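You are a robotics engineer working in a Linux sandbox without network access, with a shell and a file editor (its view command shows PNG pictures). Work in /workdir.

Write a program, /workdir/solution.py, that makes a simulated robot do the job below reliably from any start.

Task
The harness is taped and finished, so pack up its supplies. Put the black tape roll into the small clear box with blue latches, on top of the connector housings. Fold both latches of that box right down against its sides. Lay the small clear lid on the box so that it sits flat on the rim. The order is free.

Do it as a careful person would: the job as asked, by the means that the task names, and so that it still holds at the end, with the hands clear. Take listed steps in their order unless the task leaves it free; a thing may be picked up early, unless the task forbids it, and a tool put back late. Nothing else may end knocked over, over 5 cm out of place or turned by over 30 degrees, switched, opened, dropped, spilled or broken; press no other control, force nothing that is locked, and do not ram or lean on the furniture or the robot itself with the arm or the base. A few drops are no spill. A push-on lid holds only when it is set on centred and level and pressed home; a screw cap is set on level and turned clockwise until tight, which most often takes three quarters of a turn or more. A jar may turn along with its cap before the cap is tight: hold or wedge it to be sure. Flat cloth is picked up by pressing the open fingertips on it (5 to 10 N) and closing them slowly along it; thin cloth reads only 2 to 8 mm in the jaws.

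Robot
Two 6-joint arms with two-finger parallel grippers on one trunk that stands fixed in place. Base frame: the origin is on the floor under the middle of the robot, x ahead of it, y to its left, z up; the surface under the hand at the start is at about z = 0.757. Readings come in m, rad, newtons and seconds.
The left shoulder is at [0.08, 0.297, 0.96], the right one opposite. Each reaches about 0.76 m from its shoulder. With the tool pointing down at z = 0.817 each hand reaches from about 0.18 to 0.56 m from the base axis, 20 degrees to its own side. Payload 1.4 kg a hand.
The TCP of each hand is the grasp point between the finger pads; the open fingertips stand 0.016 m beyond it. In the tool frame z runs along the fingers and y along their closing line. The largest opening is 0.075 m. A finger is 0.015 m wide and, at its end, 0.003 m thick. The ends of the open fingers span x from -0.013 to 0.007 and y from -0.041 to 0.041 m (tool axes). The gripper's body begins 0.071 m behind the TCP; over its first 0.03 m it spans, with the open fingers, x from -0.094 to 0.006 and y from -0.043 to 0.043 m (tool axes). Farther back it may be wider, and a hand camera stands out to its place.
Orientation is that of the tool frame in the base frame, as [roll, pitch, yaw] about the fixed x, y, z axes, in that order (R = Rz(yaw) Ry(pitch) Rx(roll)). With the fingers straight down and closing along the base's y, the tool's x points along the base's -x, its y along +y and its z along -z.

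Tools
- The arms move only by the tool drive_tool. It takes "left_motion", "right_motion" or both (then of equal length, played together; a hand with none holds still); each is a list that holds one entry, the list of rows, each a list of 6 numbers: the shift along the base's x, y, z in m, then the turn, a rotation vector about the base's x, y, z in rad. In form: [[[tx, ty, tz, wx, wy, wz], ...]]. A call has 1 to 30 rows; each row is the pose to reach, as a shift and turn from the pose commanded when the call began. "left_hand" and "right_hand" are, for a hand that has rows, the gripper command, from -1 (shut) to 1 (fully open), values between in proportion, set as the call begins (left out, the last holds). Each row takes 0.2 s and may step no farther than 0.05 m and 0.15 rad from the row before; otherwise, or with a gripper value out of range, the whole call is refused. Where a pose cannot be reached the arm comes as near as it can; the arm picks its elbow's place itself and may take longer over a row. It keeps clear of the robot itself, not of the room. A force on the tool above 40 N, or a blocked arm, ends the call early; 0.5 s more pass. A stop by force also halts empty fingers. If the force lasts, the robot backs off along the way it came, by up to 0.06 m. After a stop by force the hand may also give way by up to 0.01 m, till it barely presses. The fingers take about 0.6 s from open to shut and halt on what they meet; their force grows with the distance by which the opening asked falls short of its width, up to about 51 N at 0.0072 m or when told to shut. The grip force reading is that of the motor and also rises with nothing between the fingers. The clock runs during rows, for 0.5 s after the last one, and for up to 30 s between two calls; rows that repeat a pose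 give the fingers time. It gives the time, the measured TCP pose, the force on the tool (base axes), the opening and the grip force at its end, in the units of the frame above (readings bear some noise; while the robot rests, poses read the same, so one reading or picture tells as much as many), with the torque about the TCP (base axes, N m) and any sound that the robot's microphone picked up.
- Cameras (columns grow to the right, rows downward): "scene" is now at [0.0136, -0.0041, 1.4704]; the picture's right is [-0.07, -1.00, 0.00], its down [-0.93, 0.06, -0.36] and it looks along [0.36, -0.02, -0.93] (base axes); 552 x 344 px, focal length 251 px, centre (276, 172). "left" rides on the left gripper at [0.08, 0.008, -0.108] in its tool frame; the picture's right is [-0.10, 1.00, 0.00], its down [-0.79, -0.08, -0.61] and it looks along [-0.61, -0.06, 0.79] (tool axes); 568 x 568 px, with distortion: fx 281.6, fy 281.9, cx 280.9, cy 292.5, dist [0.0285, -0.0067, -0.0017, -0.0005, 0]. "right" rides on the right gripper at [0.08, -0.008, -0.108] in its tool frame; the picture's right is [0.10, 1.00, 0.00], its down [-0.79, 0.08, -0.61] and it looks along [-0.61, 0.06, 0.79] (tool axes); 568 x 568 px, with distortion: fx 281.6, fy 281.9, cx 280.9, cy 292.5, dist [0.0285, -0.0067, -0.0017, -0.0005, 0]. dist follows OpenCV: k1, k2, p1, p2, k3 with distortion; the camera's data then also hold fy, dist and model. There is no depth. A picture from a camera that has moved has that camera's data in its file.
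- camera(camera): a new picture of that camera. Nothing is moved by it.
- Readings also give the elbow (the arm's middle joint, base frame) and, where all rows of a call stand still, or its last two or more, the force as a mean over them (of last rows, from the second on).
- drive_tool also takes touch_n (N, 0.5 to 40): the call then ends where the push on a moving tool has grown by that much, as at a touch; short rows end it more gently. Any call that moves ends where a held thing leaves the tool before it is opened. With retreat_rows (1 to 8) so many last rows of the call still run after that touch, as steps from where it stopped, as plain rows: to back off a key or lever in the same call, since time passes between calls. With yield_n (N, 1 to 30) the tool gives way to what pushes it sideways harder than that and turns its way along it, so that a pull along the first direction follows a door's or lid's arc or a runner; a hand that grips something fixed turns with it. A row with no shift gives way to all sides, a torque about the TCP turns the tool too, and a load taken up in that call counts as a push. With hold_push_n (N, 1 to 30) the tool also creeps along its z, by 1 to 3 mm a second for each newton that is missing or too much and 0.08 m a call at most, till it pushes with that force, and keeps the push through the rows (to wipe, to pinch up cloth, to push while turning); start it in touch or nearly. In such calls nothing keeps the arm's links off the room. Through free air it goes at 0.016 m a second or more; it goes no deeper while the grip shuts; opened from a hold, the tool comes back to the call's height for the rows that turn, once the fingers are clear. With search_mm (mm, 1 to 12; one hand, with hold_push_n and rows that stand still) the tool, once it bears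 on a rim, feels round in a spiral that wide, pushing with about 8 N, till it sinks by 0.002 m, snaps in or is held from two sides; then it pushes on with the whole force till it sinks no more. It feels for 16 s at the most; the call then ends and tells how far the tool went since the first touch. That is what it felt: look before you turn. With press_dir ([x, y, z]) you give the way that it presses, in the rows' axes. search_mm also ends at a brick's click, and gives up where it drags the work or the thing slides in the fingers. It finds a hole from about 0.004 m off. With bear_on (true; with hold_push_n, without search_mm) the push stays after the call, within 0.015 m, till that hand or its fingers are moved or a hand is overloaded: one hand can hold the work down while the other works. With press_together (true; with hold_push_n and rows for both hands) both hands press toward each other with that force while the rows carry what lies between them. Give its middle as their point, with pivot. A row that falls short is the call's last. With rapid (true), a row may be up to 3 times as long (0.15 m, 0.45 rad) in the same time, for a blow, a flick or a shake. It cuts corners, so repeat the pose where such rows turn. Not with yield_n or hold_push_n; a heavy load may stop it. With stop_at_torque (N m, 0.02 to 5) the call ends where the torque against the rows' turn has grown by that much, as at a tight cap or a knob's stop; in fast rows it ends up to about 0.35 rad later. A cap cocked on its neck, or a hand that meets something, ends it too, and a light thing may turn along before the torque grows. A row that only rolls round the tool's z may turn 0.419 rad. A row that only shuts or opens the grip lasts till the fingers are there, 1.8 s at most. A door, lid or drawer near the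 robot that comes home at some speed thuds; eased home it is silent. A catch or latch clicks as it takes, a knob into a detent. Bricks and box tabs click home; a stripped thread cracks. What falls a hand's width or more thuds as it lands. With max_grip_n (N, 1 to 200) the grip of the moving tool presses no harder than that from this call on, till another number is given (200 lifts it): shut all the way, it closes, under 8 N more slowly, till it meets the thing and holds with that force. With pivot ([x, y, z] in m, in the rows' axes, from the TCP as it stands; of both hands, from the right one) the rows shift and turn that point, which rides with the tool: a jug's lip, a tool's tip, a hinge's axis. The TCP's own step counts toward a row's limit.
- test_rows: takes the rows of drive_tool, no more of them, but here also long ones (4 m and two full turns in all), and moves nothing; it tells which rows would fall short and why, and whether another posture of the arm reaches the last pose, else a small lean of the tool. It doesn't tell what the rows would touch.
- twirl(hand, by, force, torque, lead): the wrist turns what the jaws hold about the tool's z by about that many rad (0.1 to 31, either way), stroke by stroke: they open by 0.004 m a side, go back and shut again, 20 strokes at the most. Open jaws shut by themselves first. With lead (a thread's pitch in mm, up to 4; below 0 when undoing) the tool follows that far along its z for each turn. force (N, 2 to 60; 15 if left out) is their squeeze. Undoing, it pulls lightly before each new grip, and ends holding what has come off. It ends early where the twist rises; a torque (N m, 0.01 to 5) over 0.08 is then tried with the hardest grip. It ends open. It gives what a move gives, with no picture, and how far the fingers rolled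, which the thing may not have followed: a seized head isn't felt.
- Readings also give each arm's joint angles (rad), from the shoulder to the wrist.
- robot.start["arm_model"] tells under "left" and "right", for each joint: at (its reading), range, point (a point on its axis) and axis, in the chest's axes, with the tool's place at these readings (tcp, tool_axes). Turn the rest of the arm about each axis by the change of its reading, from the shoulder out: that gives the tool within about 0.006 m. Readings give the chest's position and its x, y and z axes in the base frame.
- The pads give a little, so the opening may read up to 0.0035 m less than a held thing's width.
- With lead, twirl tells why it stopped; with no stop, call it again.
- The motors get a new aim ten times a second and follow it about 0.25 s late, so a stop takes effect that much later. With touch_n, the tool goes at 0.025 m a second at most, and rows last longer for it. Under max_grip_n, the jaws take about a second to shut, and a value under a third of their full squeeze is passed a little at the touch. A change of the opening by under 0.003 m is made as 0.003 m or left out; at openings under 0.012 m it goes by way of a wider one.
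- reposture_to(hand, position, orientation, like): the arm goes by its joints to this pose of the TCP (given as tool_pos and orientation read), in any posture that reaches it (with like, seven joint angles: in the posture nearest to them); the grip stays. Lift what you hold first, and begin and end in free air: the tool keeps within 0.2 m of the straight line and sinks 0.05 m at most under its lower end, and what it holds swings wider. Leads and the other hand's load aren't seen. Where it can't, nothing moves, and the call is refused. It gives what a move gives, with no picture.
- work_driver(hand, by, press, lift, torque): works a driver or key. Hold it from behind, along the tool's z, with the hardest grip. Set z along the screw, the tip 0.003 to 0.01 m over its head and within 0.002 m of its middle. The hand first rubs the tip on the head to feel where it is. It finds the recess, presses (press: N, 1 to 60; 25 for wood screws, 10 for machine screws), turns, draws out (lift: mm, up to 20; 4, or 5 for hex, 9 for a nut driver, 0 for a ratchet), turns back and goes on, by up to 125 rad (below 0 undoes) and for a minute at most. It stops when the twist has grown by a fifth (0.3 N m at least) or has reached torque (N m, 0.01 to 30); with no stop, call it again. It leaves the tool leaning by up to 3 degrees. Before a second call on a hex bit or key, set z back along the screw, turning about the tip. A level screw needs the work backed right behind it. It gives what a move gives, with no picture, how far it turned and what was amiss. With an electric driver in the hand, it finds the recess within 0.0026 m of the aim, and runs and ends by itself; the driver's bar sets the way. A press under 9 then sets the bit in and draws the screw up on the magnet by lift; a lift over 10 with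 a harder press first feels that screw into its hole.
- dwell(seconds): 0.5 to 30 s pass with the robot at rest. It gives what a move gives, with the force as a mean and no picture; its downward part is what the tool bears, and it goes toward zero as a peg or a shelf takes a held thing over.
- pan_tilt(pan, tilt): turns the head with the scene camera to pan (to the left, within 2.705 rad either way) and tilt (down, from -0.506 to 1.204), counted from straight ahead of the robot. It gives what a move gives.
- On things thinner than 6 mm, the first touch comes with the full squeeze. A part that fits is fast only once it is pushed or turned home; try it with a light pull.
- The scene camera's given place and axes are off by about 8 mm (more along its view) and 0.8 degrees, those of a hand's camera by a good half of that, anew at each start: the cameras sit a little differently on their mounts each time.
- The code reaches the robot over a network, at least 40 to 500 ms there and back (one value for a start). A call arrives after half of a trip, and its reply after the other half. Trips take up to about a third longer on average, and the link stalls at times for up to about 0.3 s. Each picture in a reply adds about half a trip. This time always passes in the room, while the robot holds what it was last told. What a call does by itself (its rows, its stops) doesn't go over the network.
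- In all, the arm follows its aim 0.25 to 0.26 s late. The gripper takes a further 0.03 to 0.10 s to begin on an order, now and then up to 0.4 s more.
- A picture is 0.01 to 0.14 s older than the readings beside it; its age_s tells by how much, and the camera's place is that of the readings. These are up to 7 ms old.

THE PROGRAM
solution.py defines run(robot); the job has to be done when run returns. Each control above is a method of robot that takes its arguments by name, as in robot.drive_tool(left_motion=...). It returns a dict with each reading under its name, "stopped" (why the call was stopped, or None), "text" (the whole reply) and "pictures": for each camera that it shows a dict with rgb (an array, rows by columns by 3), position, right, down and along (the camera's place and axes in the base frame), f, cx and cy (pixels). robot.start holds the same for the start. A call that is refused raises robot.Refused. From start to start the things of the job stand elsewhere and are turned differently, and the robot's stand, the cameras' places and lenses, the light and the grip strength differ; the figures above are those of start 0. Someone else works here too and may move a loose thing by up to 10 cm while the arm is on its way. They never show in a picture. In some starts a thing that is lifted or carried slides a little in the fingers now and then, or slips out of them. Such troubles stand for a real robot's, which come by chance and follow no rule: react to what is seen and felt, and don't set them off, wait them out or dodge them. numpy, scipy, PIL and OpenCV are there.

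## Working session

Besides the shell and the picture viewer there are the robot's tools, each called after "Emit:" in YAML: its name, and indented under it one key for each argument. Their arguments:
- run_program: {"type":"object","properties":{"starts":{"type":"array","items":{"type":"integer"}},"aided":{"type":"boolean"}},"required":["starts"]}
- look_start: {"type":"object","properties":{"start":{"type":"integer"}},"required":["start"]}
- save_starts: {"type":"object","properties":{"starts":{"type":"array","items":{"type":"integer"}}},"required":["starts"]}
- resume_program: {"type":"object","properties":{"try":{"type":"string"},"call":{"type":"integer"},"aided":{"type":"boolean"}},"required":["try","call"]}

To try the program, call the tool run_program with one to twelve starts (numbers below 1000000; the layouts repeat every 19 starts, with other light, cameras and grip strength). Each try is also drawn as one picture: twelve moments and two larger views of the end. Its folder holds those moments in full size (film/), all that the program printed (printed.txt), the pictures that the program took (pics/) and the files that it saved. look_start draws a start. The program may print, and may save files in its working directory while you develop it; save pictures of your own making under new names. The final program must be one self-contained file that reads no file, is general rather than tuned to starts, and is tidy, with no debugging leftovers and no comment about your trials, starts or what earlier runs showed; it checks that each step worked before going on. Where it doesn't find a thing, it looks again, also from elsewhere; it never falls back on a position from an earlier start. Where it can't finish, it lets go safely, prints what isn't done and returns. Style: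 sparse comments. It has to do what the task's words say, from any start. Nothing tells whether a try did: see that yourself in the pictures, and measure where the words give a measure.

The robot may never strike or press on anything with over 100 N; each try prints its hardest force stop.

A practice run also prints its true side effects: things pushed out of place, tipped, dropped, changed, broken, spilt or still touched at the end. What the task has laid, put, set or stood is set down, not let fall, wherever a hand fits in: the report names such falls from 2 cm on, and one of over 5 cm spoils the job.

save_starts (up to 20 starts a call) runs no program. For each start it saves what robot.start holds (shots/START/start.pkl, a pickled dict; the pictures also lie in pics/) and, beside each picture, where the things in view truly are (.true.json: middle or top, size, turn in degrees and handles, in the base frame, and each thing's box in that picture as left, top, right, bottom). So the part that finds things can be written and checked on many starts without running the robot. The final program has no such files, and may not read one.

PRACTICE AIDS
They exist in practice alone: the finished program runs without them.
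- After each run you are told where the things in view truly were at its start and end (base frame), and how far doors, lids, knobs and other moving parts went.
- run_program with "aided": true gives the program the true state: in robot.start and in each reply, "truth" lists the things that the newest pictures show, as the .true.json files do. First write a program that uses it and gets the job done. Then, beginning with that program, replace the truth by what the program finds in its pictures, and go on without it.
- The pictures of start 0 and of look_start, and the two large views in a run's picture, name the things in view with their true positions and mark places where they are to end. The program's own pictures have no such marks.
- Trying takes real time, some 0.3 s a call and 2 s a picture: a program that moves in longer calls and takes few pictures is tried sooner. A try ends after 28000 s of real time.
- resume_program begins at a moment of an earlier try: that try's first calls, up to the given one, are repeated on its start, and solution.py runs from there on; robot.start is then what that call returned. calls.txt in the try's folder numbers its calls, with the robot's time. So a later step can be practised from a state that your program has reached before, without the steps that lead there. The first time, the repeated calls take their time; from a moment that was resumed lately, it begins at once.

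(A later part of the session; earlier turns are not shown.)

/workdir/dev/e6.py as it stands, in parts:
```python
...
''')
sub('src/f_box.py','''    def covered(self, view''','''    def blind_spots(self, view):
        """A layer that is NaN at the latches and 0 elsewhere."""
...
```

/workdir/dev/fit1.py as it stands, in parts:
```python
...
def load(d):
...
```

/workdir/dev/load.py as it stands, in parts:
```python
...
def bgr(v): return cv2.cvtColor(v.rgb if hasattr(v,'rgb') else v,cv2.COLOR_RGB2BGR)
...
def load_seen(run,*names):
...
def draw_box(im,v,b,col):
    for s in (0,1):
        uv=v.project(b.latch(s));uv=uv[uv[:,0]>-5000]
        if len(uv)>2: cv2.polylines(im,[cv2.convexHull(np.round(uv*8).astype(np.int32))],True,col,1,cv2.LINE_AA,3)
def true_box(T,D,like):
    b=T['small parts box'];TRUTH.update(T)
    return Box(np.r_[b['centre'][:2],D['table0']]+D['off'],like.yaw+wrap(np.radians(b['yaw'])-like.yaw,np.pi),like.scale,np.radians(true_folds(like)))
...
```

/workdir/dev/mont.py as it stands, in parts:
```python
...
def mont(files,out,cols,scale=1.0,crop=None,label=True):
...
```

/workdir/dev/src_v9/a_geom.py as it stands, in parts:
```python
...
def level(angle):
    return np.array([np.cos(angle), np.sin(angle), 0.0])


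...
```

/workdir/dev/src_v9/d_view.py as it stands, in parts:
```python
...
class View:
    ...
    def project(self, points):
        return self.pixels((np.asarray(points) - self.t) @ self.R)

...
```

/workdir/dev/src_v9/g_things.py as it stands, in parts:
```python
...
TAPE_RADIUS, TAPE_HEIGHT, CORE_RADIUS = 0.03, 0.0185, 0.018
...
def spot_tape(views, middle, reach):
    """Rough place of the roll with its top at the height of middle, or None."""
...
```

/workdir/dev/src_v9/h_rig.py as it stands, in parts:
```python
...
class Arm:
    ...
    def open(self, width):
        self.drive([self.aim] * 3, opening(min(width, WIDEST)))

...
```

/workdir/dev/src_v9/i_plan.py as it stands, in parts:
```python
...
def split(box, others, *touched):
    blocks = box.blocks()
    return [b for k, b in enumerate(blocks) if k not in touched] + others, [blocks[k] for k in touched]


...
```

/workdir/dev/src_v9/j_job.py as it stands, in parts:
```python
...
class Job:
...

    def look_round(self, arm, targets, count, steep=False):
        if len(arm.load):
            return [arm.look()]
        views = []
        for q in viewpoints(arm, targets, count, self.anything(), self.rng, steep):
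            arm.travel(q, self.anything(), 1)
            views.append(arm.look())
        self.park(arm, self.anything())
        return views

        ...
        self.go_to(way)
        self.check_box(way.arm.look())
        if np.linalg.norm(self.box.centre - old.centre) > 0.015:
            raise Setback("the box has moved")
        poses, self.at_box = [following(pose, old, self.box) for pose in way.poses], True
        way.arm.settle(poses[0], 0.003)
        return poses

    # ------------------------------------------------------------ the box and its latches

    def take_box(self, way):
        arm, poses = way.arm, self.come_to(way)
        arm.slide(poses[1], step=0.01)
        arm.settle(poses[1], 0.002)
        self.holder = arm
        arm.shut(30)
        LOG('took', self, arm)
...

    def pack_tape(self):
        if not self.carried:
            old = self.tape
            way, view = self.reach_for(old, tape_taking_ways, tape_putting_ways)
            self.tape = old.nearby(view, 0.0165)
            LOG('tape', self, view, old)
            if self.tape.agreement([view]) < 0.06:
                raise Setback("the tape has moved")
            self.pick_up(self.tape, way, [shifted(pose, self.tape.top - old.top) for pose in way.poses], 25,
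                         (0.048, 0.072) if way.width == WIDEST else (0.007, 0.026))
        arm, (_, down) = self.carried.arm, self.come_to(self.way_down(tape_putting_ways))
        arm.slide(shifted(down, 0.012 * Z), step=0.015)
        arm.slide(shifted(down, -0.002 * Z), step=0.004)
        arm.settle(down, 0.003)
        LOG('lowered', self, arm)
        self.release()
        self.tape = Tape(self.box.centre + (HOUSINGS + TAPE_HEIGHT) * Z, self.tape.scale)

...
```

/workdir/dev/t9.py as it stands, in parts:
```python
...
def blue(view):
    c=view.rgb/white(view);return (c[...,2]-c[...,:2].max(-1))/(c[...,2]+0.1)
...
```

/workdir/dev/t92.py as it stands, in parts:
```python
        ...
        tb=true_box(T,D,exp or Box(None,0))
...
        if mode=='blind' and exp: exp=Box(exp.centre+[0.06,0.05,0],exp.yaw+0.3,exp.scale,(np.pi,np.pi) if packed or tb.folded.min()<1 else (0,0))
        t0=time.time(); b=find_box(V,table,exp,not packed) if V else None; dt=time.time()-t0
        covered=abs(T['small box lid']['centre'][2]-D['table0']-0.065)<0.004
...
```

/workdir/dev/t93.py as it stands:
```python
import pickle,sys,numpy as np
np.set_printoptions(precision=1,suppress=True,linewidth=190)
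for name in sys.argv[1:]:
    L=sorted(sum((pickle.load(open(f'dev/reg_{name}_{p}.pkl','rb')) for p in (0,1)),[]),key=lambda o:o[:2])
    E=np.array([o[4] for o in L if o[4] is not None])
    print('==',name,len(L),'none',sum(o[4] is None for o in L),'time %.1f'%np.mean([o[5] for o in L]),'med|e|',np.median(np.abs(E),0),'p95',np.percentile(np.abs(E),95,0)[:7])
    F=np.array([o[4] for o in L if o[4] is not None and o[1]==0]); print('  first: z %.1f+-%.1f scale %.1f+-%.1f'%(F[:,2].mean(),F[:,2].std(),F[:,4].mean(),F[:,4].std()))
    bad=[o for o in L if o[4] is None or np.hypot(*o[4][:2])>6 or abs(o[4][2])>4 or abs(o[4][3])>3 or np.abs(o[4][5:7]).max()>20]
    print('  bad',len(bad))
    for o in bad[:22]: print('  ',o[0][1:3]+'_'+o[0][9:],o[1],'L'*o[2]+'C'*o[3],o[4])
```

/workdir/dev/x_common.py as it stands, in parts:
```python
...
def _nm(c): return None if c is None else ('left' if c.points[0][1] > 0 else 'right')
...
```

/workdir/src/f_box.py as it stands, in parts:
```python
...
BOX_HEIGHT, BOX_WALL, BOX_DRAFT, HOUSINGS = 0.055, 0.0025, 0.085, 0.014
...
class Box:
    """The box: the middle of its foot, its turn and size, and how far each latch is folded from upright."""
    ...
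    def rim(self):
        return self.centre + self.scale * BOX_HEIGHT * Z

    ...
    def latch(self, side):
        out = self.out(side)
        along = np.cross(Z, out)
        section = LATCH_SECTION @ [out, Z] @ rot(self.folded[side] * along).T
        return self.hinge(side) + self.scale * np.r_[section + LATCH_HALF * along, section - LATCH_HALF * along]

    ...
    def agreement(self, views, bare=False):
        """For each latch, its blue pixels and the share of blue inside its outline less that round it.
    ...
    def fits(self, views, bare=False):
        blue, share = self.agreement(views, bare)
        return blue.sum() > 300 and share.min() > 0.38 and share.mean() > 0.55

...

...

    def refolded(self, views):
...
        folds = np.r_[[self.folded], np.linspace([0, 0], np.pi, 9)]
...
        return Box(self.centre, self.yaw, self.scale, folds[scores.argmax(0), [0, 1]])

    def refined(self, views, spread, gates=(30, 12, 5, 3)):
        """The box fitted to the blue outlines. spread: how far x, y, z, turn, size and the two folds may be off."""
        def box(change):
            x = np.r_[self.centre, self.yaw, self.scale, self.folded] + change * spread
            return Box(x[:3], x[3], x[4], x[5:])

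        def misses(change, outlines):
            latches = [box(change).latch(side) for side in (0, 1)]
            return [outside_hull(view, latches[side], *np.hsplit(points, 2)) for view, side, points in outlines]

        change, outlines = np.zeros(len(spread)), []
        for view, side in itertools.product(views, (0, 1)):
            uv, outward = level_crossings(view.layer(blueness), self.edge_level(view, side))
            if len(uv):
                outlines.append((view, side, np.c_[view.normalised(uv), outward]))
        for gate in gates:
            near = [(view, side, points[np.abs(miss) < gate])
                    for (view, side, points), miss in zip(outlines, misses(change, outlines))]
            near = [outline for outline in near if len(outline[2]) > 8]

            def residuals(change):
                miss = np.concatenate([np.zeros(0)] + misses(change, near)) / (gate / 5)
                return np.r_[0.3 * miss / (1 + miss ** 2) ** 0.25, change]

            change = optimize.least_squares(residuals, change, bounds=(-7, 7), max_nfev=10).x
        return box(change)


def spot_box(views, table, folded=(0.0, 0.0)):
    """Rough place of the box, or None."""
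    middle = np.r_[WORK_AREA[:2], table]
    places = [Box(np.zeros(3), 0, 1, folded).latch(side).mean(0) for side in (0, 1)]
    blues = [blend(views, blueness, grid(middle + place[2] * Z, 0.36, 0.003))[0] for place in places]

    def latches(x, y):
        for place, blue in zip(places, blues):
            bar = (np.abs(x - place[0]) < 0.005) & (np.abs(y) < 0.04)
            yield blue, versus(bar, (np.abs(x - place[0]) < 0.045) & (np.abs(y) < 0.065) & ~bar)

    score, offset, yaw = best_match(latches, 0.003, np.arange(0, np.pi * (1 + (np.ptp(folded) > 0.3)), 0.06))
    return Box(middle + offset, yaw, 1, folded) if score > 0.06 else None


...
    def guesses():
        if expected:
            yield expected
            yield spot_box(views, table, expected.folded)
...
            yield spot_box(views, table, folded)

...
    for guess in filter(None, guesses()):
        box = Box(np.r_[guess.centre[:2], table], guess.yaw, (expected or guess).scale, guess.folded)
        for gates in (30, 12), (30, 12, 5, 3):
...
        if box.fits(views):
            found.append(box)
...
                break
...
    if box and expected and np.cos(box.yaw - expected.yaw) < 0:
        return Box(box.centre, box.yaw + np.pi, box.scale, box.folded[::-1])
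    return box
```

View /workdir/dev/a.png

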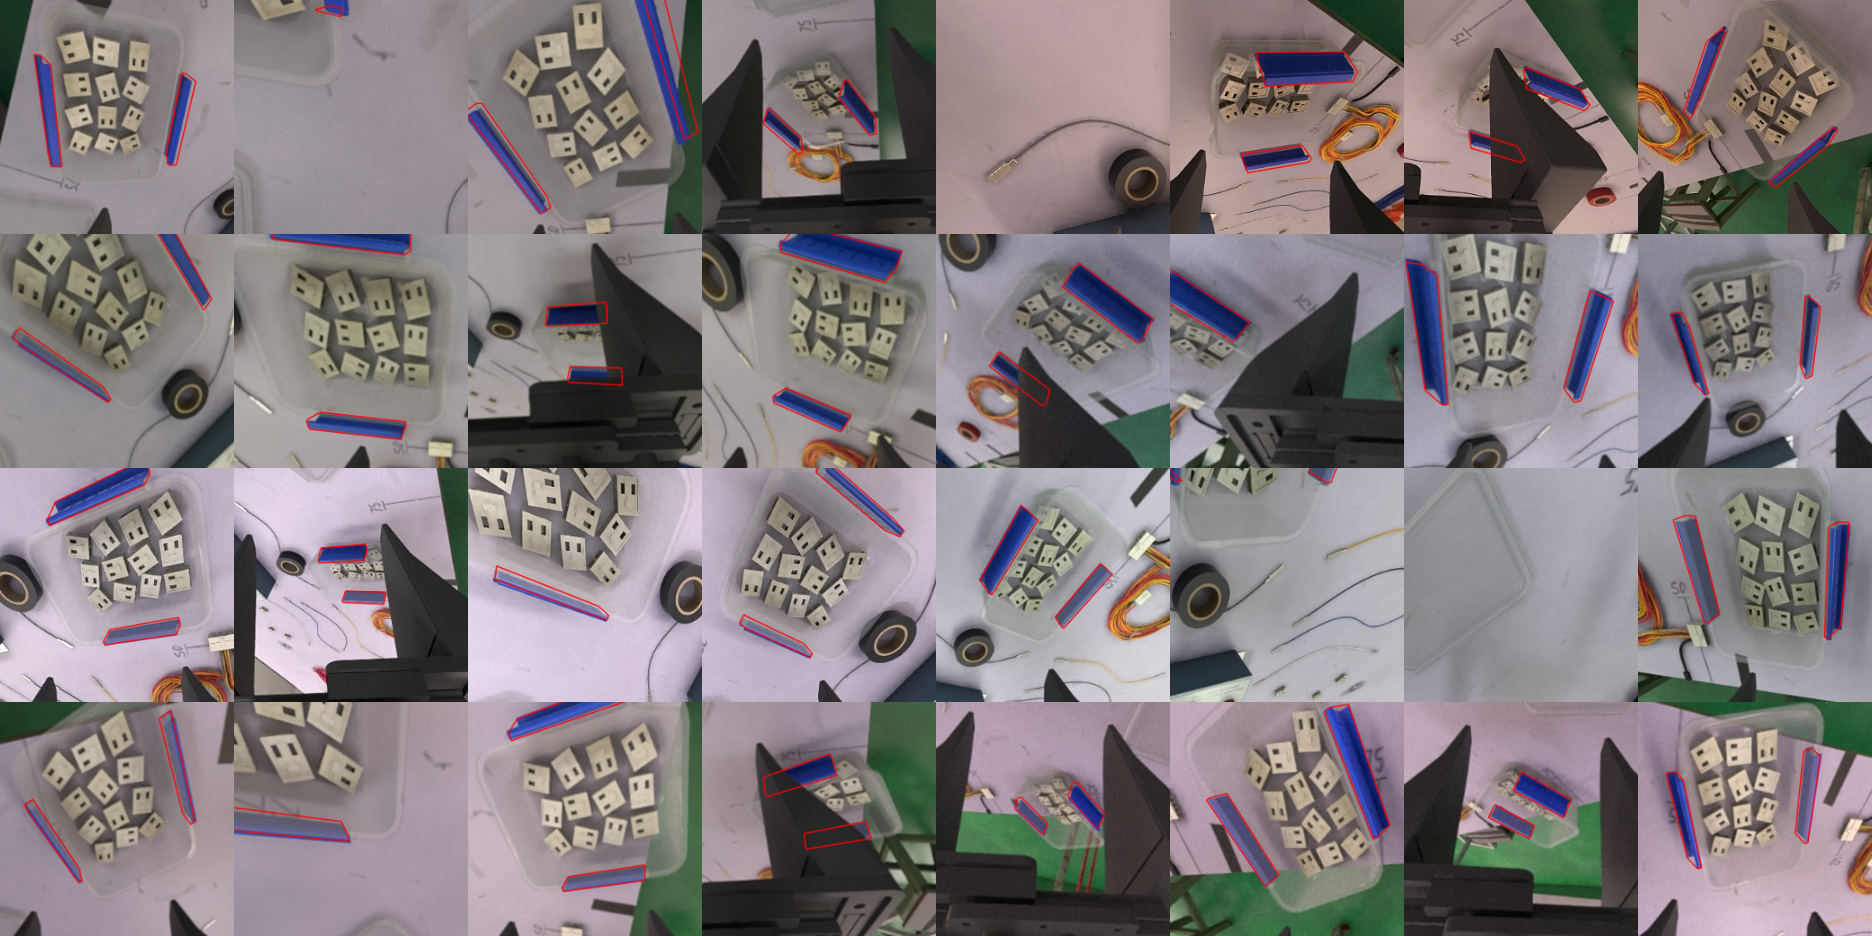

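```bash
cd /workdir && python3 - <<'EOF'
p='src/f_box.py';s=open(p).read()
a=s.index("    def refolded");b=s.index("    def refined")
s=s[:a]+'''    def scores(self, views):
        """For each latch, how much blue it accounts for."""
        return np.prod(self.agreement(views, bare=True), axis=0)

    def refolded(self, views):
        """The box with each latch at the fold that scores best."""
        folds = np.r_[[self.folded], np.linspace([0, 0], np.pi, 9)]
        scores = np.array([Box(self.centre, self.yaw, self.scale, folded).scores(views) for folded in folds])
        scores[0] += 200
        return Box(self.centre, self.yaw, self.scale, folds[scores.argmax(0), [0, 1]])

'''+s[b:]
a=s.index("def find_box")
s=s[:a]+'''def find_box(views, table, expected, bare):
    """The box where it is expected or else wherever it stands; or None. If it is bare, its latches are seen anew."""
    def guesses():
        if expected:
            yield expected
            yield spot_box(views, table, expected.folded)
        for folded in bare * [(0, 0), (np.pi, np.pi), (0, np.pi), (0, 1.3), (1.3, np.pi)]:
            yield spot_box(views, table, folded)

    found, spread = [], [0.007, 0.007, 0.0003, 0.07, 0 if expected else 0.008, 0.05 * bare, 0.05 * bare]
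    for guess in filter(None, guesses()):
        box = Box(np.r_[guess.centre[:2], table], guess.yaw, (expected or guess).scale, guess.folded)
        for gates in (30, 12), (30, 12, 5, 3):
            box = (box.refolded(views) if bare else box).refined(views, spread, gates)
        if box.fits(views):
            found.append(box)
            if box.agreement(views, bare)[1].min() > 0.75:
                break
    box = max(found, default=None, key=lambda box: box.scores(views).sum())
'''+s[s.index("    if box and expected and np.cos"):]
open(p,'w').write(s)
p='dev/t92.py';s=open(p).read()
s=s.replace("(0,0) if tb.folded.min()>1 else (np.pi,np.pi))","(np.pi,np.pi) if packed or tb.folded.min()<1 else (0,0))")
s=s.replace("        if mode=='blind'","        packed=bool(D['job'].get('packed'))\n        if packed: exp=Box(exp.centre,exp.yaw,exp.scale,(np.pi,np.pi))\n        if mode=='blind'")
s=s.replace("find_box(V,table,exp)","find_box(V,table,exp,not packed)")
open(p,'w').write(s)
EOF
export OMP_NUM_THREADS=1 OPENBLAS_NUM_THREADS=1 NOLOAD=1
time (for p in 0 1; do (python3 dev/t92.py new $p known) & done; wait); python3 dev/t93.py new_known
```

```text
== new_known 210 none 0 time 1.9 med|e| [ 0.7  0.5  0.5  0.3 99.8  0.3  0.4 94.5 94. ] p95 [  1.8   1.3   2.    0.8 100.6   4.9   4.5]
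  first: z -0.1+-0.8 scale 99.5+-0.3
  bad 1
   62_226 1  [ 0.5 -0.2  0.9  0.9 99.6 27.  -0.8 94.5 96.8]
real	4m19.144s
user	6m38.116s
sys	0m4.654s
```

```bash
cd /workdir; export OMP_NUM_THREADS=1 OPENBLAS_NUM_THREADS=1 NOLOAD=1
time (for p in 0 1; do (python3 dev/t92.py new $p blind) & done; wait); python3 dev/t93.py new_blind
```

```text
== new_blind 210 none 4 time 2.8 med|e| [ 0.7  0.5  0.5  0.3 99.8  0.3  0.5 94.5 93.9] p95 [  3.    1.5   1.9   0.8 100.6   5.8   4.4]
  first: z -0.1+-0.8 scale 99.5+-0.3
  bad 15
   54_202 4  [  4.9   4.3   1.3  -0.2 100.3   0.    0.   85.9  87.2]
   54_202 5 L [ 36.3  26.6   0.2  11.9 100.3   0.    0.   39.1 100. ]
   54_203 4 L None
   54_204 7 L None
   61_212 5 C None
   61_213 2  [ 6.6  3.5  1.7 -0.3 99.6  0.   0.  87.9 90.9]
   62_217 2  [-0.5  1.4  1.   0.4 98.7 -3.3 43.3 92.8 85.3]
   62_221 4  [  9.8   8.    0.1   0.7 100.1   0.    0.   75.9  86.1]
   62_221 5  [  5.6   5.2   0.4   0.7 100.1   0.    0.   84.9  95.4]
   62_221 6 L [ 31.3  23.6   0.    7.5 100.2   0.    0.   50.2  98. ]
   62_221 8 C [ 15.5  10.9  -0.1   0.7 100.2   0.    0.   75.9  83.9]
   62_226 1  [ 0.5 -0.2  0.9  0.9 99.6 27.  -0.8 94.5 96.8]
   66_312 6 C None
   66_343 8 L [  5.7  -3.3  -0.1   0.3 100.  -44.    1.9  76.3 100. ]
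   66_365 3 C [18.   8.1  0.3  1.  99.9  0.   0.  77.  78.6]
real	6m15.377s
user	9m55.315s
sys	0m3.960s
```

```bash
cd /workdir && cat > dev/t94.py <<'EOF'
exec(open('/workdir/dev/load.py').read())
ims=[]
_bm=best_match
def best_match(*a):
    r=_bm(*a); print('  match %.3f'%r[0],end=' '); return r
for run,n in (('054_start203',4),('054_start204',7),('061_start212',5),('066_start312',6),('054_start202',5),('062_start221',6),('062_start226',1),('062_start217',2)):
    S=[s for s in load_seen(run,'obs%d'%n) if s[0]=='obs'];V=[s[1] for s in S if not len(s[1].load)];T,O,D=S[-1][2:]
    tb=true_box(T,D,O['box'])
    print(run,n,len(V),np.degrees(tb.folded),tb.agreement(V,True),end=' ')
    b=spot_box(V,D['job']['table'],(np.pi,np.pi)); print(b and ((b.centre-tb.centre)*1e3).round(),end=' ')
    t=spot_tape(V,O['box'].centre+(HOUSINGS+TAPE_HEIGHT)*Z,0.2); print(t and ((t.top-tb.centre)*1e3).round())
    if len(ims)<24:
      for v in V[:4]+[V[0]]*(4-len(V[:4])):
        im=bgr(v);draw_box(im,v,tb,(0,0,255));u,w=v.project(tb.rim());u,w=np.clip([u,w],130,438)
        ims.append(cv2.warpAffine(im,np.array([[0.9,0,0.9*(130-u)],[0,0.9,0.9*(130-w)]]),(234,234)))
mont(ims,'dev/a.png',8)
EOF
python3 dev/t94.py
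```

```text
054_start203 4 4 [180. 180.] (array([   0., 4096.]), array([0.1, 0.9]))   match 0.013 None   match 0.082 [-8. -6. 33.]
054_start204 7 4 [180. 180.] (array([   0., 5800.]), array([0. , 0.9]))   match 0.013 None   match 0.066 None
061_start212 5 8 [180. 180.] (array([10979.,  3423.]), array([0.6, 0.3]))   match 0.055 None   match 0.058 None
066_start312 6 8 [180. 180.] (array([16928.,  3706.]), array([0.8, 0.3]))   match 0.058 None   match 0.059 None
054_start202 5 4 [180. 180.] (array([9027.,    0.]), array([0.9, 0. ]))   match 0.027 None   match 0.055 None
062_start221 6 4 [180. 180.] (array([7723., 1326.]), array([0.9, 0.2]))   match 0.036 None   match 0.067 None
062_start226 1 8 [65.6  0. ] (array([15638., 11037.]), array([0.9, 0.9]))   match 0.229 [ 6.  6. -0.]   match 0.087 [-67.  24.  35.]
062_start217 2 8 [180.   49.9] (array([ 9060., 12223.]), array([0.8, 0.9]))   match 0.220 [7. 0. 1.]   match 0.072 None
```

View /workdir/dev/a.png

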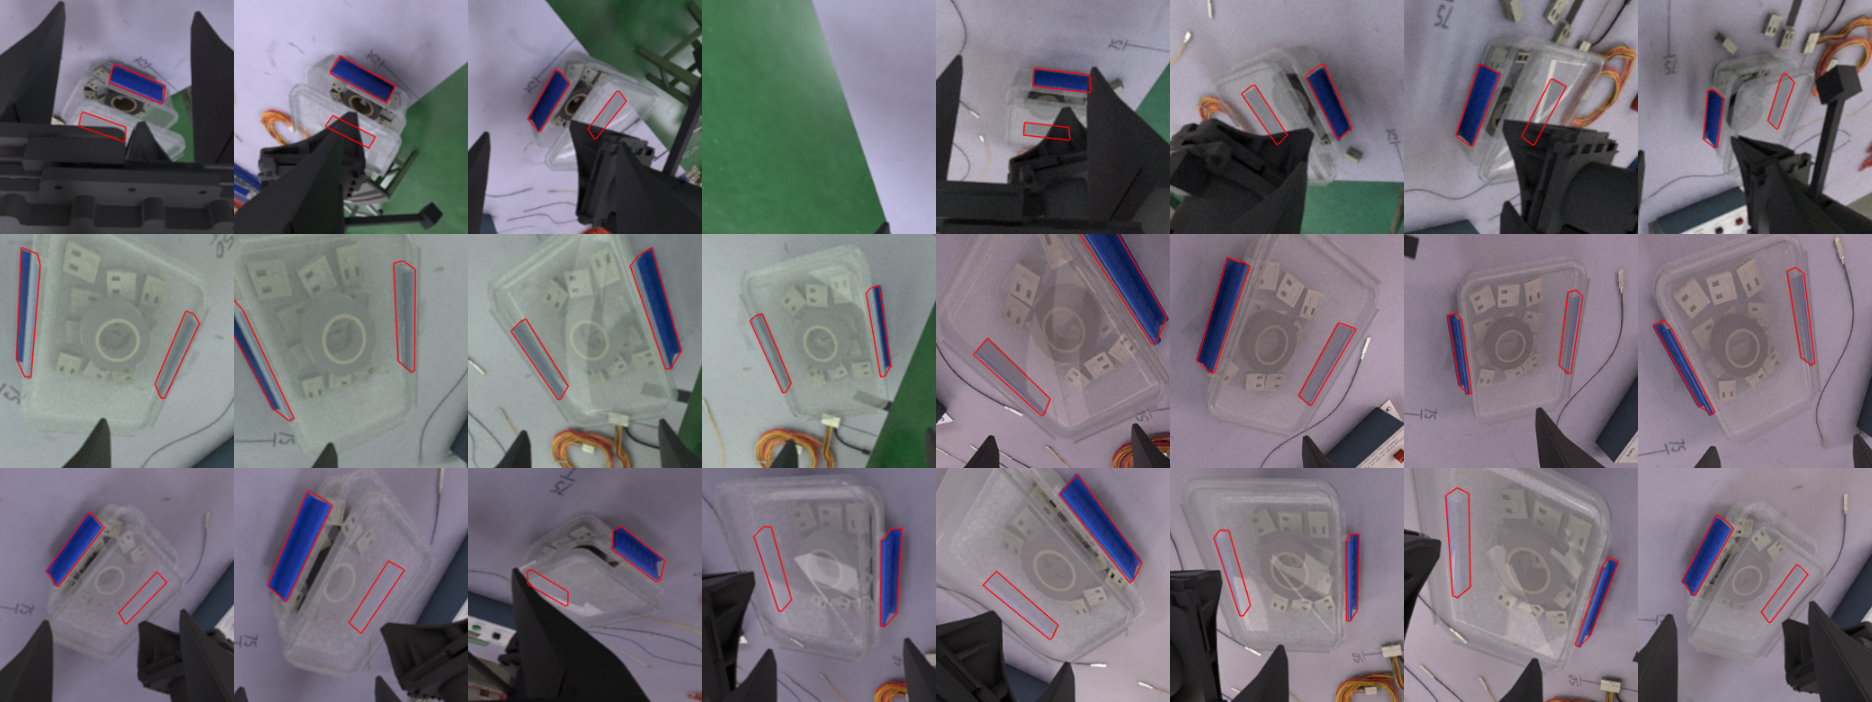

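```bash
cd /workdir && python3 - <<'EOF'
p='src/f_box.py';s=open(p).read()
s=s.replace('''def spot_box(views, table, folded=(0.0, 0.0)):
    """Rough place of the box, or None."""''','''def spot_box(views, table, folded=(0.0, 0.0), sides=(0, 1)):
    """Rough place of the box by the latches on the given sides, or None."""''')
s=s.replace("latch(side).mean(0) for side in (0, 1)]","latch(side).mean(0) for side in sides]")
a=s.index("        for folded in bare * ");b=s.index("        if box.fits(views):\n            found")
s=s[:a]+'''        if bare:
            for folded in (0, 0), (np.pi, np.pi), (0, np.pi), (0, 1.3), (1.3, np.pi):
                yield spot_box(views, table, folded)
        else:
            for side in (0, 1):
                yield spot_box(views, table, expected.folded, [side])

    found, spread = [], [0.007, 0.007, 0.0003, 0.07, 0 if expected else 0.008, 0.05 * bare, 0.05 * bare]
    for box in filter(None, guesses()):
        for _ in range(4):
            guess = box = Box(np.r_[box.centre[:2], table], box.yaw, expected.scale if expected else 1, box.folded)
            for gates in (30, 12), (30, 12, 5, 3):
                box = (box.refolded(views) if bare else box).refined(views, spread, gates)
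            if np.linalg.norm(box.centre - guess.centre) < 0.01:
                break
'''+s[b:]
open(p,'w').write(s)
EOF
export OMP_NUM_THREADS=1 OPENBLAS_NUM_THREADS=1 NOLOAD=1
time (for p in 0 1; do (python3 dev/t92.py new $p blind) & done; wait); python3 dev/t93.py new_blind
```

```text
== new_blind 210 none 0 time 4.2 med|e| [ 0.7  0.5  0.5  0.3 99.8  0.3  0.4 94.5 94. ] p95 [  1.8   1.3   1.9   0.8 100.6   5.4   4.5]
  first: z -0.1+-0.8 scale 99.5+-0.3
  bad 2
   62_226 1  [ 0.5 -0.2  0.9  0.9 99.6 27.  -0.8 94.5 96.8]
   66_343 8 L [  5.8  -3.2  -0.2   0.1 100.  -42.    4.7  76.5 100. ]
real	9m23.502s
user	14m23.221s
sys	0m6.225s
```

```bash
cd /workdir && cat > dev/t95.py <<'EOF'
# single-view checks
exec(open('/workdir/dev/load.py').read())
part=int(sys.argv[1]);cv2.setNumThreads(1)
runs=sorted(f.split('/')[1] for f in glob.glob('runs/*/obs0_seen.pkl'))
runs=[r for r in runs if int(r[:3])>=54][part::2]
out=[];rng=np.random.default_rng(part)
for run in runs:
    for n in range(0,22):
        for k,(label,v,T,O,D) in enumerate(load_seen(run,'obs%d'%n)):
            if label!='check': continue
            exp=O['box'];tb=true_box(T,D,exp)
            if run=='066_start343' and n>3: exp=tb
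            if np.abs(exp.folded-tb.folded).max()>0.9: continue
            folds=np.where(np.abs(exp.folded-tb.folded)>0.25,0.22,0.02)
            row={}
            a=rng.uniform(0,6.3); moved=Box(exp.centre+rng.uniform(0.025,0.1)*level(a),exp.yaw+rng.normal(0,0.1),exp.scale,exp.folded)
            for name,z in (('z05',0.0005),('z15',0.0015)):
                for tag,e in (('',exp),('m',moved)):
                    b=e.refined([v],[0.004,0.004,z,0.03,0,*folds]);blue,share=b.agreement([v],True)
                    row[name+tag]=np.r_[(b.centre-tb.centre)*1e3,np.degrees(b.yaw-tb.yaw),np.linalg.norm(b.centre-e.centre)*1e3,blue.sum(),100*share]
            out.append((run,n,k,_nm(v.chain),len(v.load)>0,v.q,np.linalg.norm((exp.centre-tb.centre)[:2]),row)); v.cache={}
pickle.dump(out,open(f'dev/chk_{part}.pkl','wb'))
EOF
cat > dev/t96.py <<'EOF'
import pickle,sys,numpy as np
np.set_printoptions(precision=0,suppress=True,linewidth=190)
L=sorted(sum((pickle.load(open(f'dev/chk_{p}.pkl','rb')) for p in (0,1)),[]),key=lambda o:o[:3])
L=[o for o in L if o[6]<0.013]
def ok(r,a=38,b=55): return r[5]>300 and r[6:].min()>a and r[6:].mean()>b and r[4]<15
for name in ('z05','z15'):
    for a,b in ((38,55),(25,45),(10,35),(0,30)):
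        print(name,a,b,len(L),'false alarms',sum(not ok(o[7][name],a,b) for o in L if not o[4]),'loaded',sum(not ok(o[7][name],a,b) for o in L if o[4]),'of',sum(o[4] for o in L),'missed moves',sum(ok(o[7][name+'m'],a,b) for o in L))
for o in L:
    if not ok(o[7]['z05']) and not (o[0]=='066_start343' and o[1]>7): print(o[0][1:3]+'_'+o[0][9:],o[1],o[2],o[3][0],'L'*o[4],o[5]*100,o[7]['z05'],o[7]['z15'][[0,1,2,3,6,7]])
q3=np.array([o[5][2] for o in L]);e=np.array([np.linalg.norm(o[7]['z15'][:3]) for o in L])
for lo in np.arange(0,2.6,0.2):
    m=(q3>=lo)&(q3<lo+0.2)
    if m.any(): print('q3 %.1f n %d med %.1f p90 %.1f'%(lo,m.sum(),np.median(e[m]),np.percentile(e[m],90)))
EOF
export OMP_NUM_THREADS=1 OPENBLAS_NUM_THREADS=1
time (for p in 0 1; do python3 dev/t95.py $p & done; wait); python3 dev/t96.py; cat src/b_kin.py
```

```text
z05 38 55 541 false alarms 3 loaded 12 of 49 missed moves 24
z05 25 45 541 false alarms 1 loaded 9 of 49 missed moves 43
z05 10 35 541 false alarms 1 loaded 7 of 49 missed moves 67
z05 0 30 541 false alarms 1 loaded 6 of 49 missed moves 92
z15 38 55 541 false alarms 3 loaded 11 of 49 missed moves 31
z15 25 45 541 false alarms 1 loaded 8 of 49 missed moves 46
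z15 10 35 541 false alarms 1 loaded 7 of 49 missed moves 71
z15 0 30 541 false alarms 1 loaded 6 of 49 missed moves 96
54_203 1 11 r  [  60.   80.  229. -120.  175.  141.] [  -5.    1.   -1.   -2.    7. 6103.   39.   68.] [-1.  3. -2. -2. 45. 69.]
54_215 1 10 r  [ 25. 101.  93. 138. 131. 116.] [  10.    8.    0.    0.   14. 1163.   -5.  -38.] [ 10.   8.   1.   0.  -8. -37.]
66_318 1 11 l  [ 23.  64. 166.  -0. 119. -32.] [  -7.    6.   -1.   -1.    9. 2310.   67.   28.] [-7.  6. -1. -2. 68. 29.]
66_343 3 2 r L [ 81. 115.  66.  65. 120. -50.] [  -4.   -8.    1.    2.    8. 1612.   18.    3.] [-3. -9. -3. -2. 34. -3.]
66_343 4 0 r L [ 81. 116.  63.  67. 120. -50.] [  -3.   -5.   -0.    4.    6. 2625.   19.    3.] [-2. -4. -2.  4. 25.  4.]
66_343 5 0 r L [ 84. 122.  52.  65. 136. -26.] [   4.   -8.    1.   -1.    8. 6050.   37.   47.] [ 4. -9.  2. -1. 38. 59.]
66_343 6 0 r L [ 81. 120.  58.  70. 120. -51.] [  -5.   -7.    0.    3.    9. 1388.    9.   -0.] [-5. -7.  0.  3. 10. -0.]
66_343 7 0 r L [ 80. 110.  78.  60. 119. -51.] [  -2.  -12.   -0.    3.   12. 2225.   35.   16.] [ -2. -12.  -1.   3.  36.  16.]
q3 0.2 n 4 med 9.2 p90 12.0
q3 0.4 n 19 med 5.1 p90 9.0
q3 0.6 n 92 med 2.9 p90 6.3
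q3 0.8 n 90 med 2.3 p90 5.4
q3 1.0 n 95 med 2.3 p90 5.3
q3 1.2 n 58 med 3.2 p90 6.2
q3 1.4 n 44 med 2.8 p90 5.9
q3 1.6 n 48 med 2.8 p90 5.0
q3 1.8 n 47 med 3.1 p90 4.9
q3 2.0 n 25 med 3.5 p90 6.8
q3 2.2 n 12 med 3.7 p90 4.2
q3 2.4 n 7 med 3.6 p90 8.1


# ---------------------------------------------------------------- arm kinematics

# Errors of an arm: joint offsets, sag under gravity, gear play, the camera's turn and shift on its mount,
# and the shift of the arm's foot.
OFFSET, SAG, PLAY = slice(0, 6), slice(6, 12), slice(12, 18)
MOUNT_TURN, MOUNT_SHIFT, FOOT_SHIFT = slice(18, 21), slice(21, 24), slice(24, 27)
ERROR_MEAN = np.r_[np.zeros(6), [0, 0.0008, 0, 0.006, 0.005, 0.01], [-0.0022] + [-0.0003] * 5, np.zeros(9)]
ERROR_SPREAD = np.r_[[0.012] * 3, [0.05] * 3, [1e-6, 0.001, 0.002, 0.006, 0.006, 0.01], [0.0015] * 6, [0.007] * 6,
                     [0.01] * 3]
LINK_MASS = np.array([0.0, 1.0, 1.0, 0.4, 0.4, 0.7])
STIFFNESS = np.array([80, 80, 80, 10, 10, 10.0])  # N m per rad between a joint and its aim
FLEX = 0.00025  # m per N by which the fingertips give without the motors seeing it
TIP = np.array([-0.001, 0.0, 0.016])  # between the fingertips, in the tool frame
HOME = np.array([0, 0, np.pi / 2, 0, np.pi / 2, 0])  # upper arm upright, the rest straight ahead
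STRAIGHT_ELBOW = 0.24


class Chain:
    """Kinematics of one arm, as read and as it truly stands. Joint angles and poses may come in stacks."""

    def __init__(self, model, chest):
        self.at = np.array(model["at"])[JOINTS]
        self.points = np.array(model["point"])[JOINTS] + chest
        self.axes = unit(np.array(model["axis"])[JOINTS])
        self.low, self.high = np.array(model["range"])[JOINTS].T
        self.tcp = np.array(model["tcp"]) + chest
        self.tool_axes = square_up(np.array(model["tool_axes"]).T)
        self.home = self.frames(HOME)
        self.error = ERROR_MEAN.copy()

    def frames(self, q):
        """TCP, tool axes, and a point and the direction of every joint axis."""
        R, t = np.tile(np.eye(3), q.shape[:-1] + (1, 1)), 0.0
        points, axes = [], []
        for i, K in enumerate(skew(self.axes)):
            points.append(R @ self.points[i] + t)
            axes.append(R @ self.axes[i])
            angle = (q[..., i] - self.at[i])[..., None, None]
            R = R @ (np.eye(3) + np.sin(angle) * K + (1 - np.cos(angle)) * K @ K)
            t = points[-1] - R @ self.points[i]
        return R @ self.tcp + t, R @ self.tool_axes, np.stack(points, -2), np.stack(axes, -2)

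    def solve(self, p, R):
        """Joint angles for a pose, with the elbow up; NaN where the arm is much too short."""
        tcp, tool_axes, points, axes = self.home
        R = R @ tool_axes.T
        wrist = p + R @ (np.r_[points[4, 0], points[5, 1:]] - tcp) - points[0]
        pan = np.arctan2(wrist[..., 1], wrist[..., 0])
        c, s = np.cos(pan)[..., None], np.sin(pan)[..., None]
        ahead, left = c * R[..., 0, :] + s * R[..., 1, :], c * R[..., 1, :] - s * R[..., 0, :]
        pitch = np.arctan2(-R[..., 2, 0], ahead[..., 0])
        shoulder, upper, fore, palm = np.diff(points[:5], axis=0)
        far = np.hypot(wrist[..., 0], wrist[..., 1]) - shoulder[0] - palm[0] * np.cos(pitch)
        up = wrist[..., 2] - shoulder[2] + palm[0] * np.sin(pitch)
        a, b = upper[2], np.hypot(fore[0], fore[2])
        cosine = (far ** 2 + up ** 2 - a * a - b * b) / (2 * a * b)
        elbow = np.arccos(np.where(cosine < 1.06, np.clip(cosine, -1, 0.995), np.nan))
        q2 = np.arctan2(far, up) - np.arctan2(b * np.sin(elbow), a + b * np.cos(elbow))
        q3 = elbow - np.arctan2(fore[0], fore[2])
        turns = [pan * axes[0, 2], q2, q3, pitch - q2 - q3, np.arcsin(np.clip(left[..., 0], -1, 1)) * axes[4, 2],
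                 np.arctan2(-left[..., 2], left[..., 1]) * axes[5, 0]]
        return HOME + np.stack(turns, -1)

    def gravity(self, q):
        p, _, points, axes = self.frames(q)
        middles = (points + np.concatenate([points[..., 1:, :], p[..., None, :]], -2)) / 2
        borne = np.triu(np.ones((6, 6))) * LINK_MASS
        moment = borne @ middles - borne.sum(1)[:, None] * points
        return -9.8 * (axes[..., 0] * moment[..., 1] - axes[..., 1] * moment[..., 0])

    def bend(self, q, slack=0.0):
        """True joint angles less the read ones."""
        e = self.error
        return e[OFFSET] + e[SAG] * self.gravity(q) + e[PLAY] * slack

    def reading(self, p, R):
        """Read joint angles at which the tool truly has a pose."""
        true = self.solve(p - self.error[FOOT_SHIFT], R)
        return true - self.bend(true - self.error[OFFSET])

    def strained(self, q, force):
        """Aimed joint angles at which the arm, standing at q, pushes with a force at its fingertips."""
        p, R, points, axes = self.frames(q)
        return q + np.cross(axes, (p + R @ TIP)[..., None, :] - points) @ force / STIFFNESS

    def room(self, q):
        """How far the joints are from the ends of their ranges and the arm from full stretch; negative beyond."""
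        ends = np.minimum(q - self.low, self.high - q).min(-1)
        return np.nan_to_num(np.minimum(ends, (q[..., 2] - STRAIGHT_ELBOW) ** 2), nan=-1)

    def carry(self, q, slack, p, R):
        """Where a frame on the tool truly is, given where it is read; also the joint axes."""
        _, _, points, axes = self.frames(q)
        for point, axis, angle in zip(points[::-1], axes[::-1], self.bend(q, slack)[::-1]):
            Q = rot(axis * angle)
            p, R = Q @ (p - point) + point, Q @ R
        return p + self.error[FOOT_SHIFT], R, points + self.error[FOOT_SHIFT], axes
real	2m9.678s
user	3m38.416s
sys	0m4.542s
```

```bash
cd /workdir && python3 - <<'EOF'
p='src/j_job.py';s=open(p).read()
a=s.index("    def look_round");b=s.index("    # ------------------------------------------------------------ the box and its latches")
print(s[a:b]); print(s[s.index("    def pack_tape"):])
EOF
```

```text
    def look_round(self, arm, targets, count, steep=False):
        if len(arm.load):
            return [arm.look()]
        views = []
        for q in viewpoints(arm, targets, count, self.anything(), self.rng, steep):
            arm.travel(q, self.anything(), 1)
            views.append(arm.look())
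        self.park(arm, self.anything())
        return views

    def survey(self):
        """Look at the table from many postures, and fit the arms' errors and the table's height to the pictures."""
        self.rig.call("pan_tilt", pan=0, tilt=0.95)
        box = spot_box([self.rig.overview()], self.table)
        middle = box.centre if box else WORK_AREA
        views = self.look_round(self.rig.left, [middle, middle, WORK_AREA - 0.1 * X], 12)
        views += self.look_round(self.rig.right, [middle, WORK_AREA - [0.12, 0.13, 0], WORK_AREA + [0.07, -0.2, 0]], 15)
        table = calibrate(views, [arm.chain for arm in self.arms])
        if table is None:
            for arm in self.arms:
                arm.chain.error = ERROR_MEAN.copy()
            raise Setback("the pictures do not fit together")
        self.table, self.surveyed = table, views
        return views

    def look_again(self):
        anywhere = [np.r_[self.rng.uniform(0.35, 0.68), self.rng.uniform(-0.4, 0.3), self.table] for _ in range(3)]
        places = [self.box and self.box.centre, self.tape and self.tape.top, self.lid and self.lid.centre]
        targets = [np.r_[place[:2], self.table + 0.01] for place in places if place is not None]
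        targets += anywhere if len(targets) < 3 or self.lost else []
        return [view for arm in self.arms for view in self.look_round(arm, targets, len(targets) + 1, not self.lost)]

    def observe(self):
        """Find out how everything stands."""
        views = self.look_again() if self.surveyed else self.survey()
        self.lost = True
        box = find_box(views, self.table, self.box)
        LOG('observe', self, views, box)
        if box is None:
            raise Setback("the box was not found")
        if not self.box or not self.at_box and np.linalg.norm(box.centre - self.box.centre) > 0.03:
            self.home = box  # it stays where someone else has put it
        old, self.box, self.at_box, carried = self.box, box, False, self.carried and self.carried.thing
        self.flat &= (box.folded > FOLDED) | bool(self.packed)
        if self.packed:
            self.tape = Tape(following((self.tape.top, DOWN), old, box)[0], self.tape.scale)
        elif not isinstance(carried, Tape):
            self.tape = find_tape(views, self.table, box, self.tape)
            self.packed = self.tape and box.obstacle()(self.tape.top) < -0.01
            self.tape_greyness = self.tape and self.tape.greyness(views)
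        tape = [self.tape.obstacle()] if self.tape else []
        self.tester = self.tester or find_tester(self.surveyed, self.table, tape + [box.obstacle()])
        if not isinstance(carried, Lid):
            before, covered = self.lid, self.packed and self.tape.greyness(views) > 1.55 * self.tape_greyness
            self.lid = find_lid(views, self.table, box, [self.tester] + tape, covered)
            self.lid_contrast = self.lid and self.lid.contrast(views)
            self.seen_twice = self.lid and before and self.lid.matches(before)
        LOG('observed', self, views)
        if not (self.tape and self.lid):
            raise Setback(f"the {'lid' if self.tape else 'tape'} was not found")
        self.lost = False

    def go_to(self, way):
        arm, other = way.arm, self.rig.other(way.arm)
        self.way = way
        if other is not self.holder:
            self.park(other)
        arm.travel(way.q[0], self.everything(), None if self.carried else opening(way.width))

    def check_box(self, view, folds=(0.02, 0.02)):
        box = self.box.refined([view], [0.004, 0.004, 0.0005, 0.03, 0.001, *folds])
        LOG('check', self, view, box)
        if not box.fits([view], bare=True):
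            raise Setback("the box is not as it was expected")
        self.box = box

    def come_to(self, way):
        """Bring a hand to the start of a way at the box, look, and return the poses for the box as it stands."""
        old, self.at_box = self.box, bool(self.holder)
        self.go_to(way)
        self.check_box(way.arm.look())
        if np.linalg.norm(self.box.centre - old.centre) > 0.015:
            raise Setback("the box has moved")
        poses, self.at_box = [following(pose, old, self.box) for pose in way.poses], True
        way.arm.settle(poses[0], 0.003)
        return poses


    def pack_tape(self):
        if not self.carried:
            old = self.tape
            way, view = self.reach_for(old, tape_taking_ways, tape_putting_ways)
            self.tape = old.nearby(view, 0.0165)
            LOG('tape', self, view, old)
            if self.tape.agreement([view]) < 0.06:
                raise Setback("the tape has moved")
            self.pick_up(self.tape, way, [shifted(pose, self.tape.top - old.top) for pose in way.poses], 25,
                         (0.048, 0.072) if way.width == WIDEST else (0.007, 0.026))
        arm, (_, down) = self.carried.arm, self.come_to(self.way_down(tape_putting_ways))
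        arm.slide(shifted(down, 0.012 * Z), step=0.015)
        arm.slide(shifted(down, -0.002 * Z), step=0.004)
        arm.settle(down, 0.003)
        LOG('lowered', self, arm)
        self.release()
        self.tape = Tape(self.box.centre + (HOUSINGS + TAPE_HEIGHT) * Z, self.tape.scale)

    def lay_lid(self):
        if not self.carried:
            if self.lid.box and not self.seen_twice:
                return  # a lid that is on the box is only shifted after a second look
            way, view = self.reach_for(self.lid, lid_taking_ways, lid_putting_ways)
            seen = self.lid.nearby([view], 0.01, 0.06)[1]
            LOG('lid', self, view, (seen.contrast([view], max) / self.lid_contrast, seen))
            if not self.lid.box and seen.contrast([view], max) < 0.4 * self.lid_contrast:
                raise Setback("the lid is not where it was seen")
            self.pick_up(self.lid, way, way.poses, 25, (0.002, 0.009))
        way = self.way_down(lid_putting_ways)
        arm, down = way.arm, way.poses[1]
        if apart(arm.pose, way.poses[0])[0] > 0.025:
            self.go_to(way)
            view = arm.look(clear_load=True)
            LOG('tape', self, view, self.tape.nearby(view, 0.0045))
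            if self.tape.nearby(view, 0.0045).agreement([view]) < 0.03:
                return  # the box cannot be made out through the lid: the other hand has to look first
        arm.slide(way.poses[0], step=0.005)
        arm.slide(shifted(down, 0.005 * Z), step=0.005)
        arm.settle(shifted(down, 0.005 * Z), 0.001)
        LOG('over', self, arm)
        arm.slide(shifted(down, -0.002 * Z), step=0.002)
        arm.settle(shifted(down, min(arm.pose[0][2] - down[0][2], 0) * Z), 0.001)
        LOG('home', self, arm)
        self.release()
        self.lid = seated(self.box)

    # ------------------------------------------------------------ the whole

    def undone(self):
        """What remains to be done, in order: what is amiss, and the step that mends it."""
        box, covered = self.box, self.lid and self.lid.box
        steps = [(self.flat.all(), "the latches are not both folded down", self.fold_latches),
                 (not box or covered or not self.box_astray(), "the box is not back in its place",
                  lambda: self.move_box(self.home.centre, self.home.yaw)),
                 (self.packed, "the tape is not in the box", self.pack_tape),
                 (covered and self.lid.matches(seated(box)), "the lid does not sit on the rim", self.lay_lid)]
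        return [step[1:] for step in steps if not step[0]]

    def work(self):
        """Look, mend the first thing that is amiss, and look again, till all is well or the rounds are spent."""
        for _ in range(ROUNDS):
            try:
                self.way = None
                self.let_go()
                self.observe()
                if not self.undone():
                    return
                self.undone()[0][1]()
            except (Setback, ValueError, IndexError, cv2.error) as setback:
                print(f"Setback: {setback}.")
                if self.way:
                    self.way.arm.shunned.append(self.way.q[0])
        self.let_go()
        if self.carried:
            with contextlib.suppress(Setback):
                self.put_back()
            self.let_go()


def run(robot):
    job = Job(robot)
    job.work()
    for amiss, _ in job.undone():
        print(f"Not done: {amiss}.")
```

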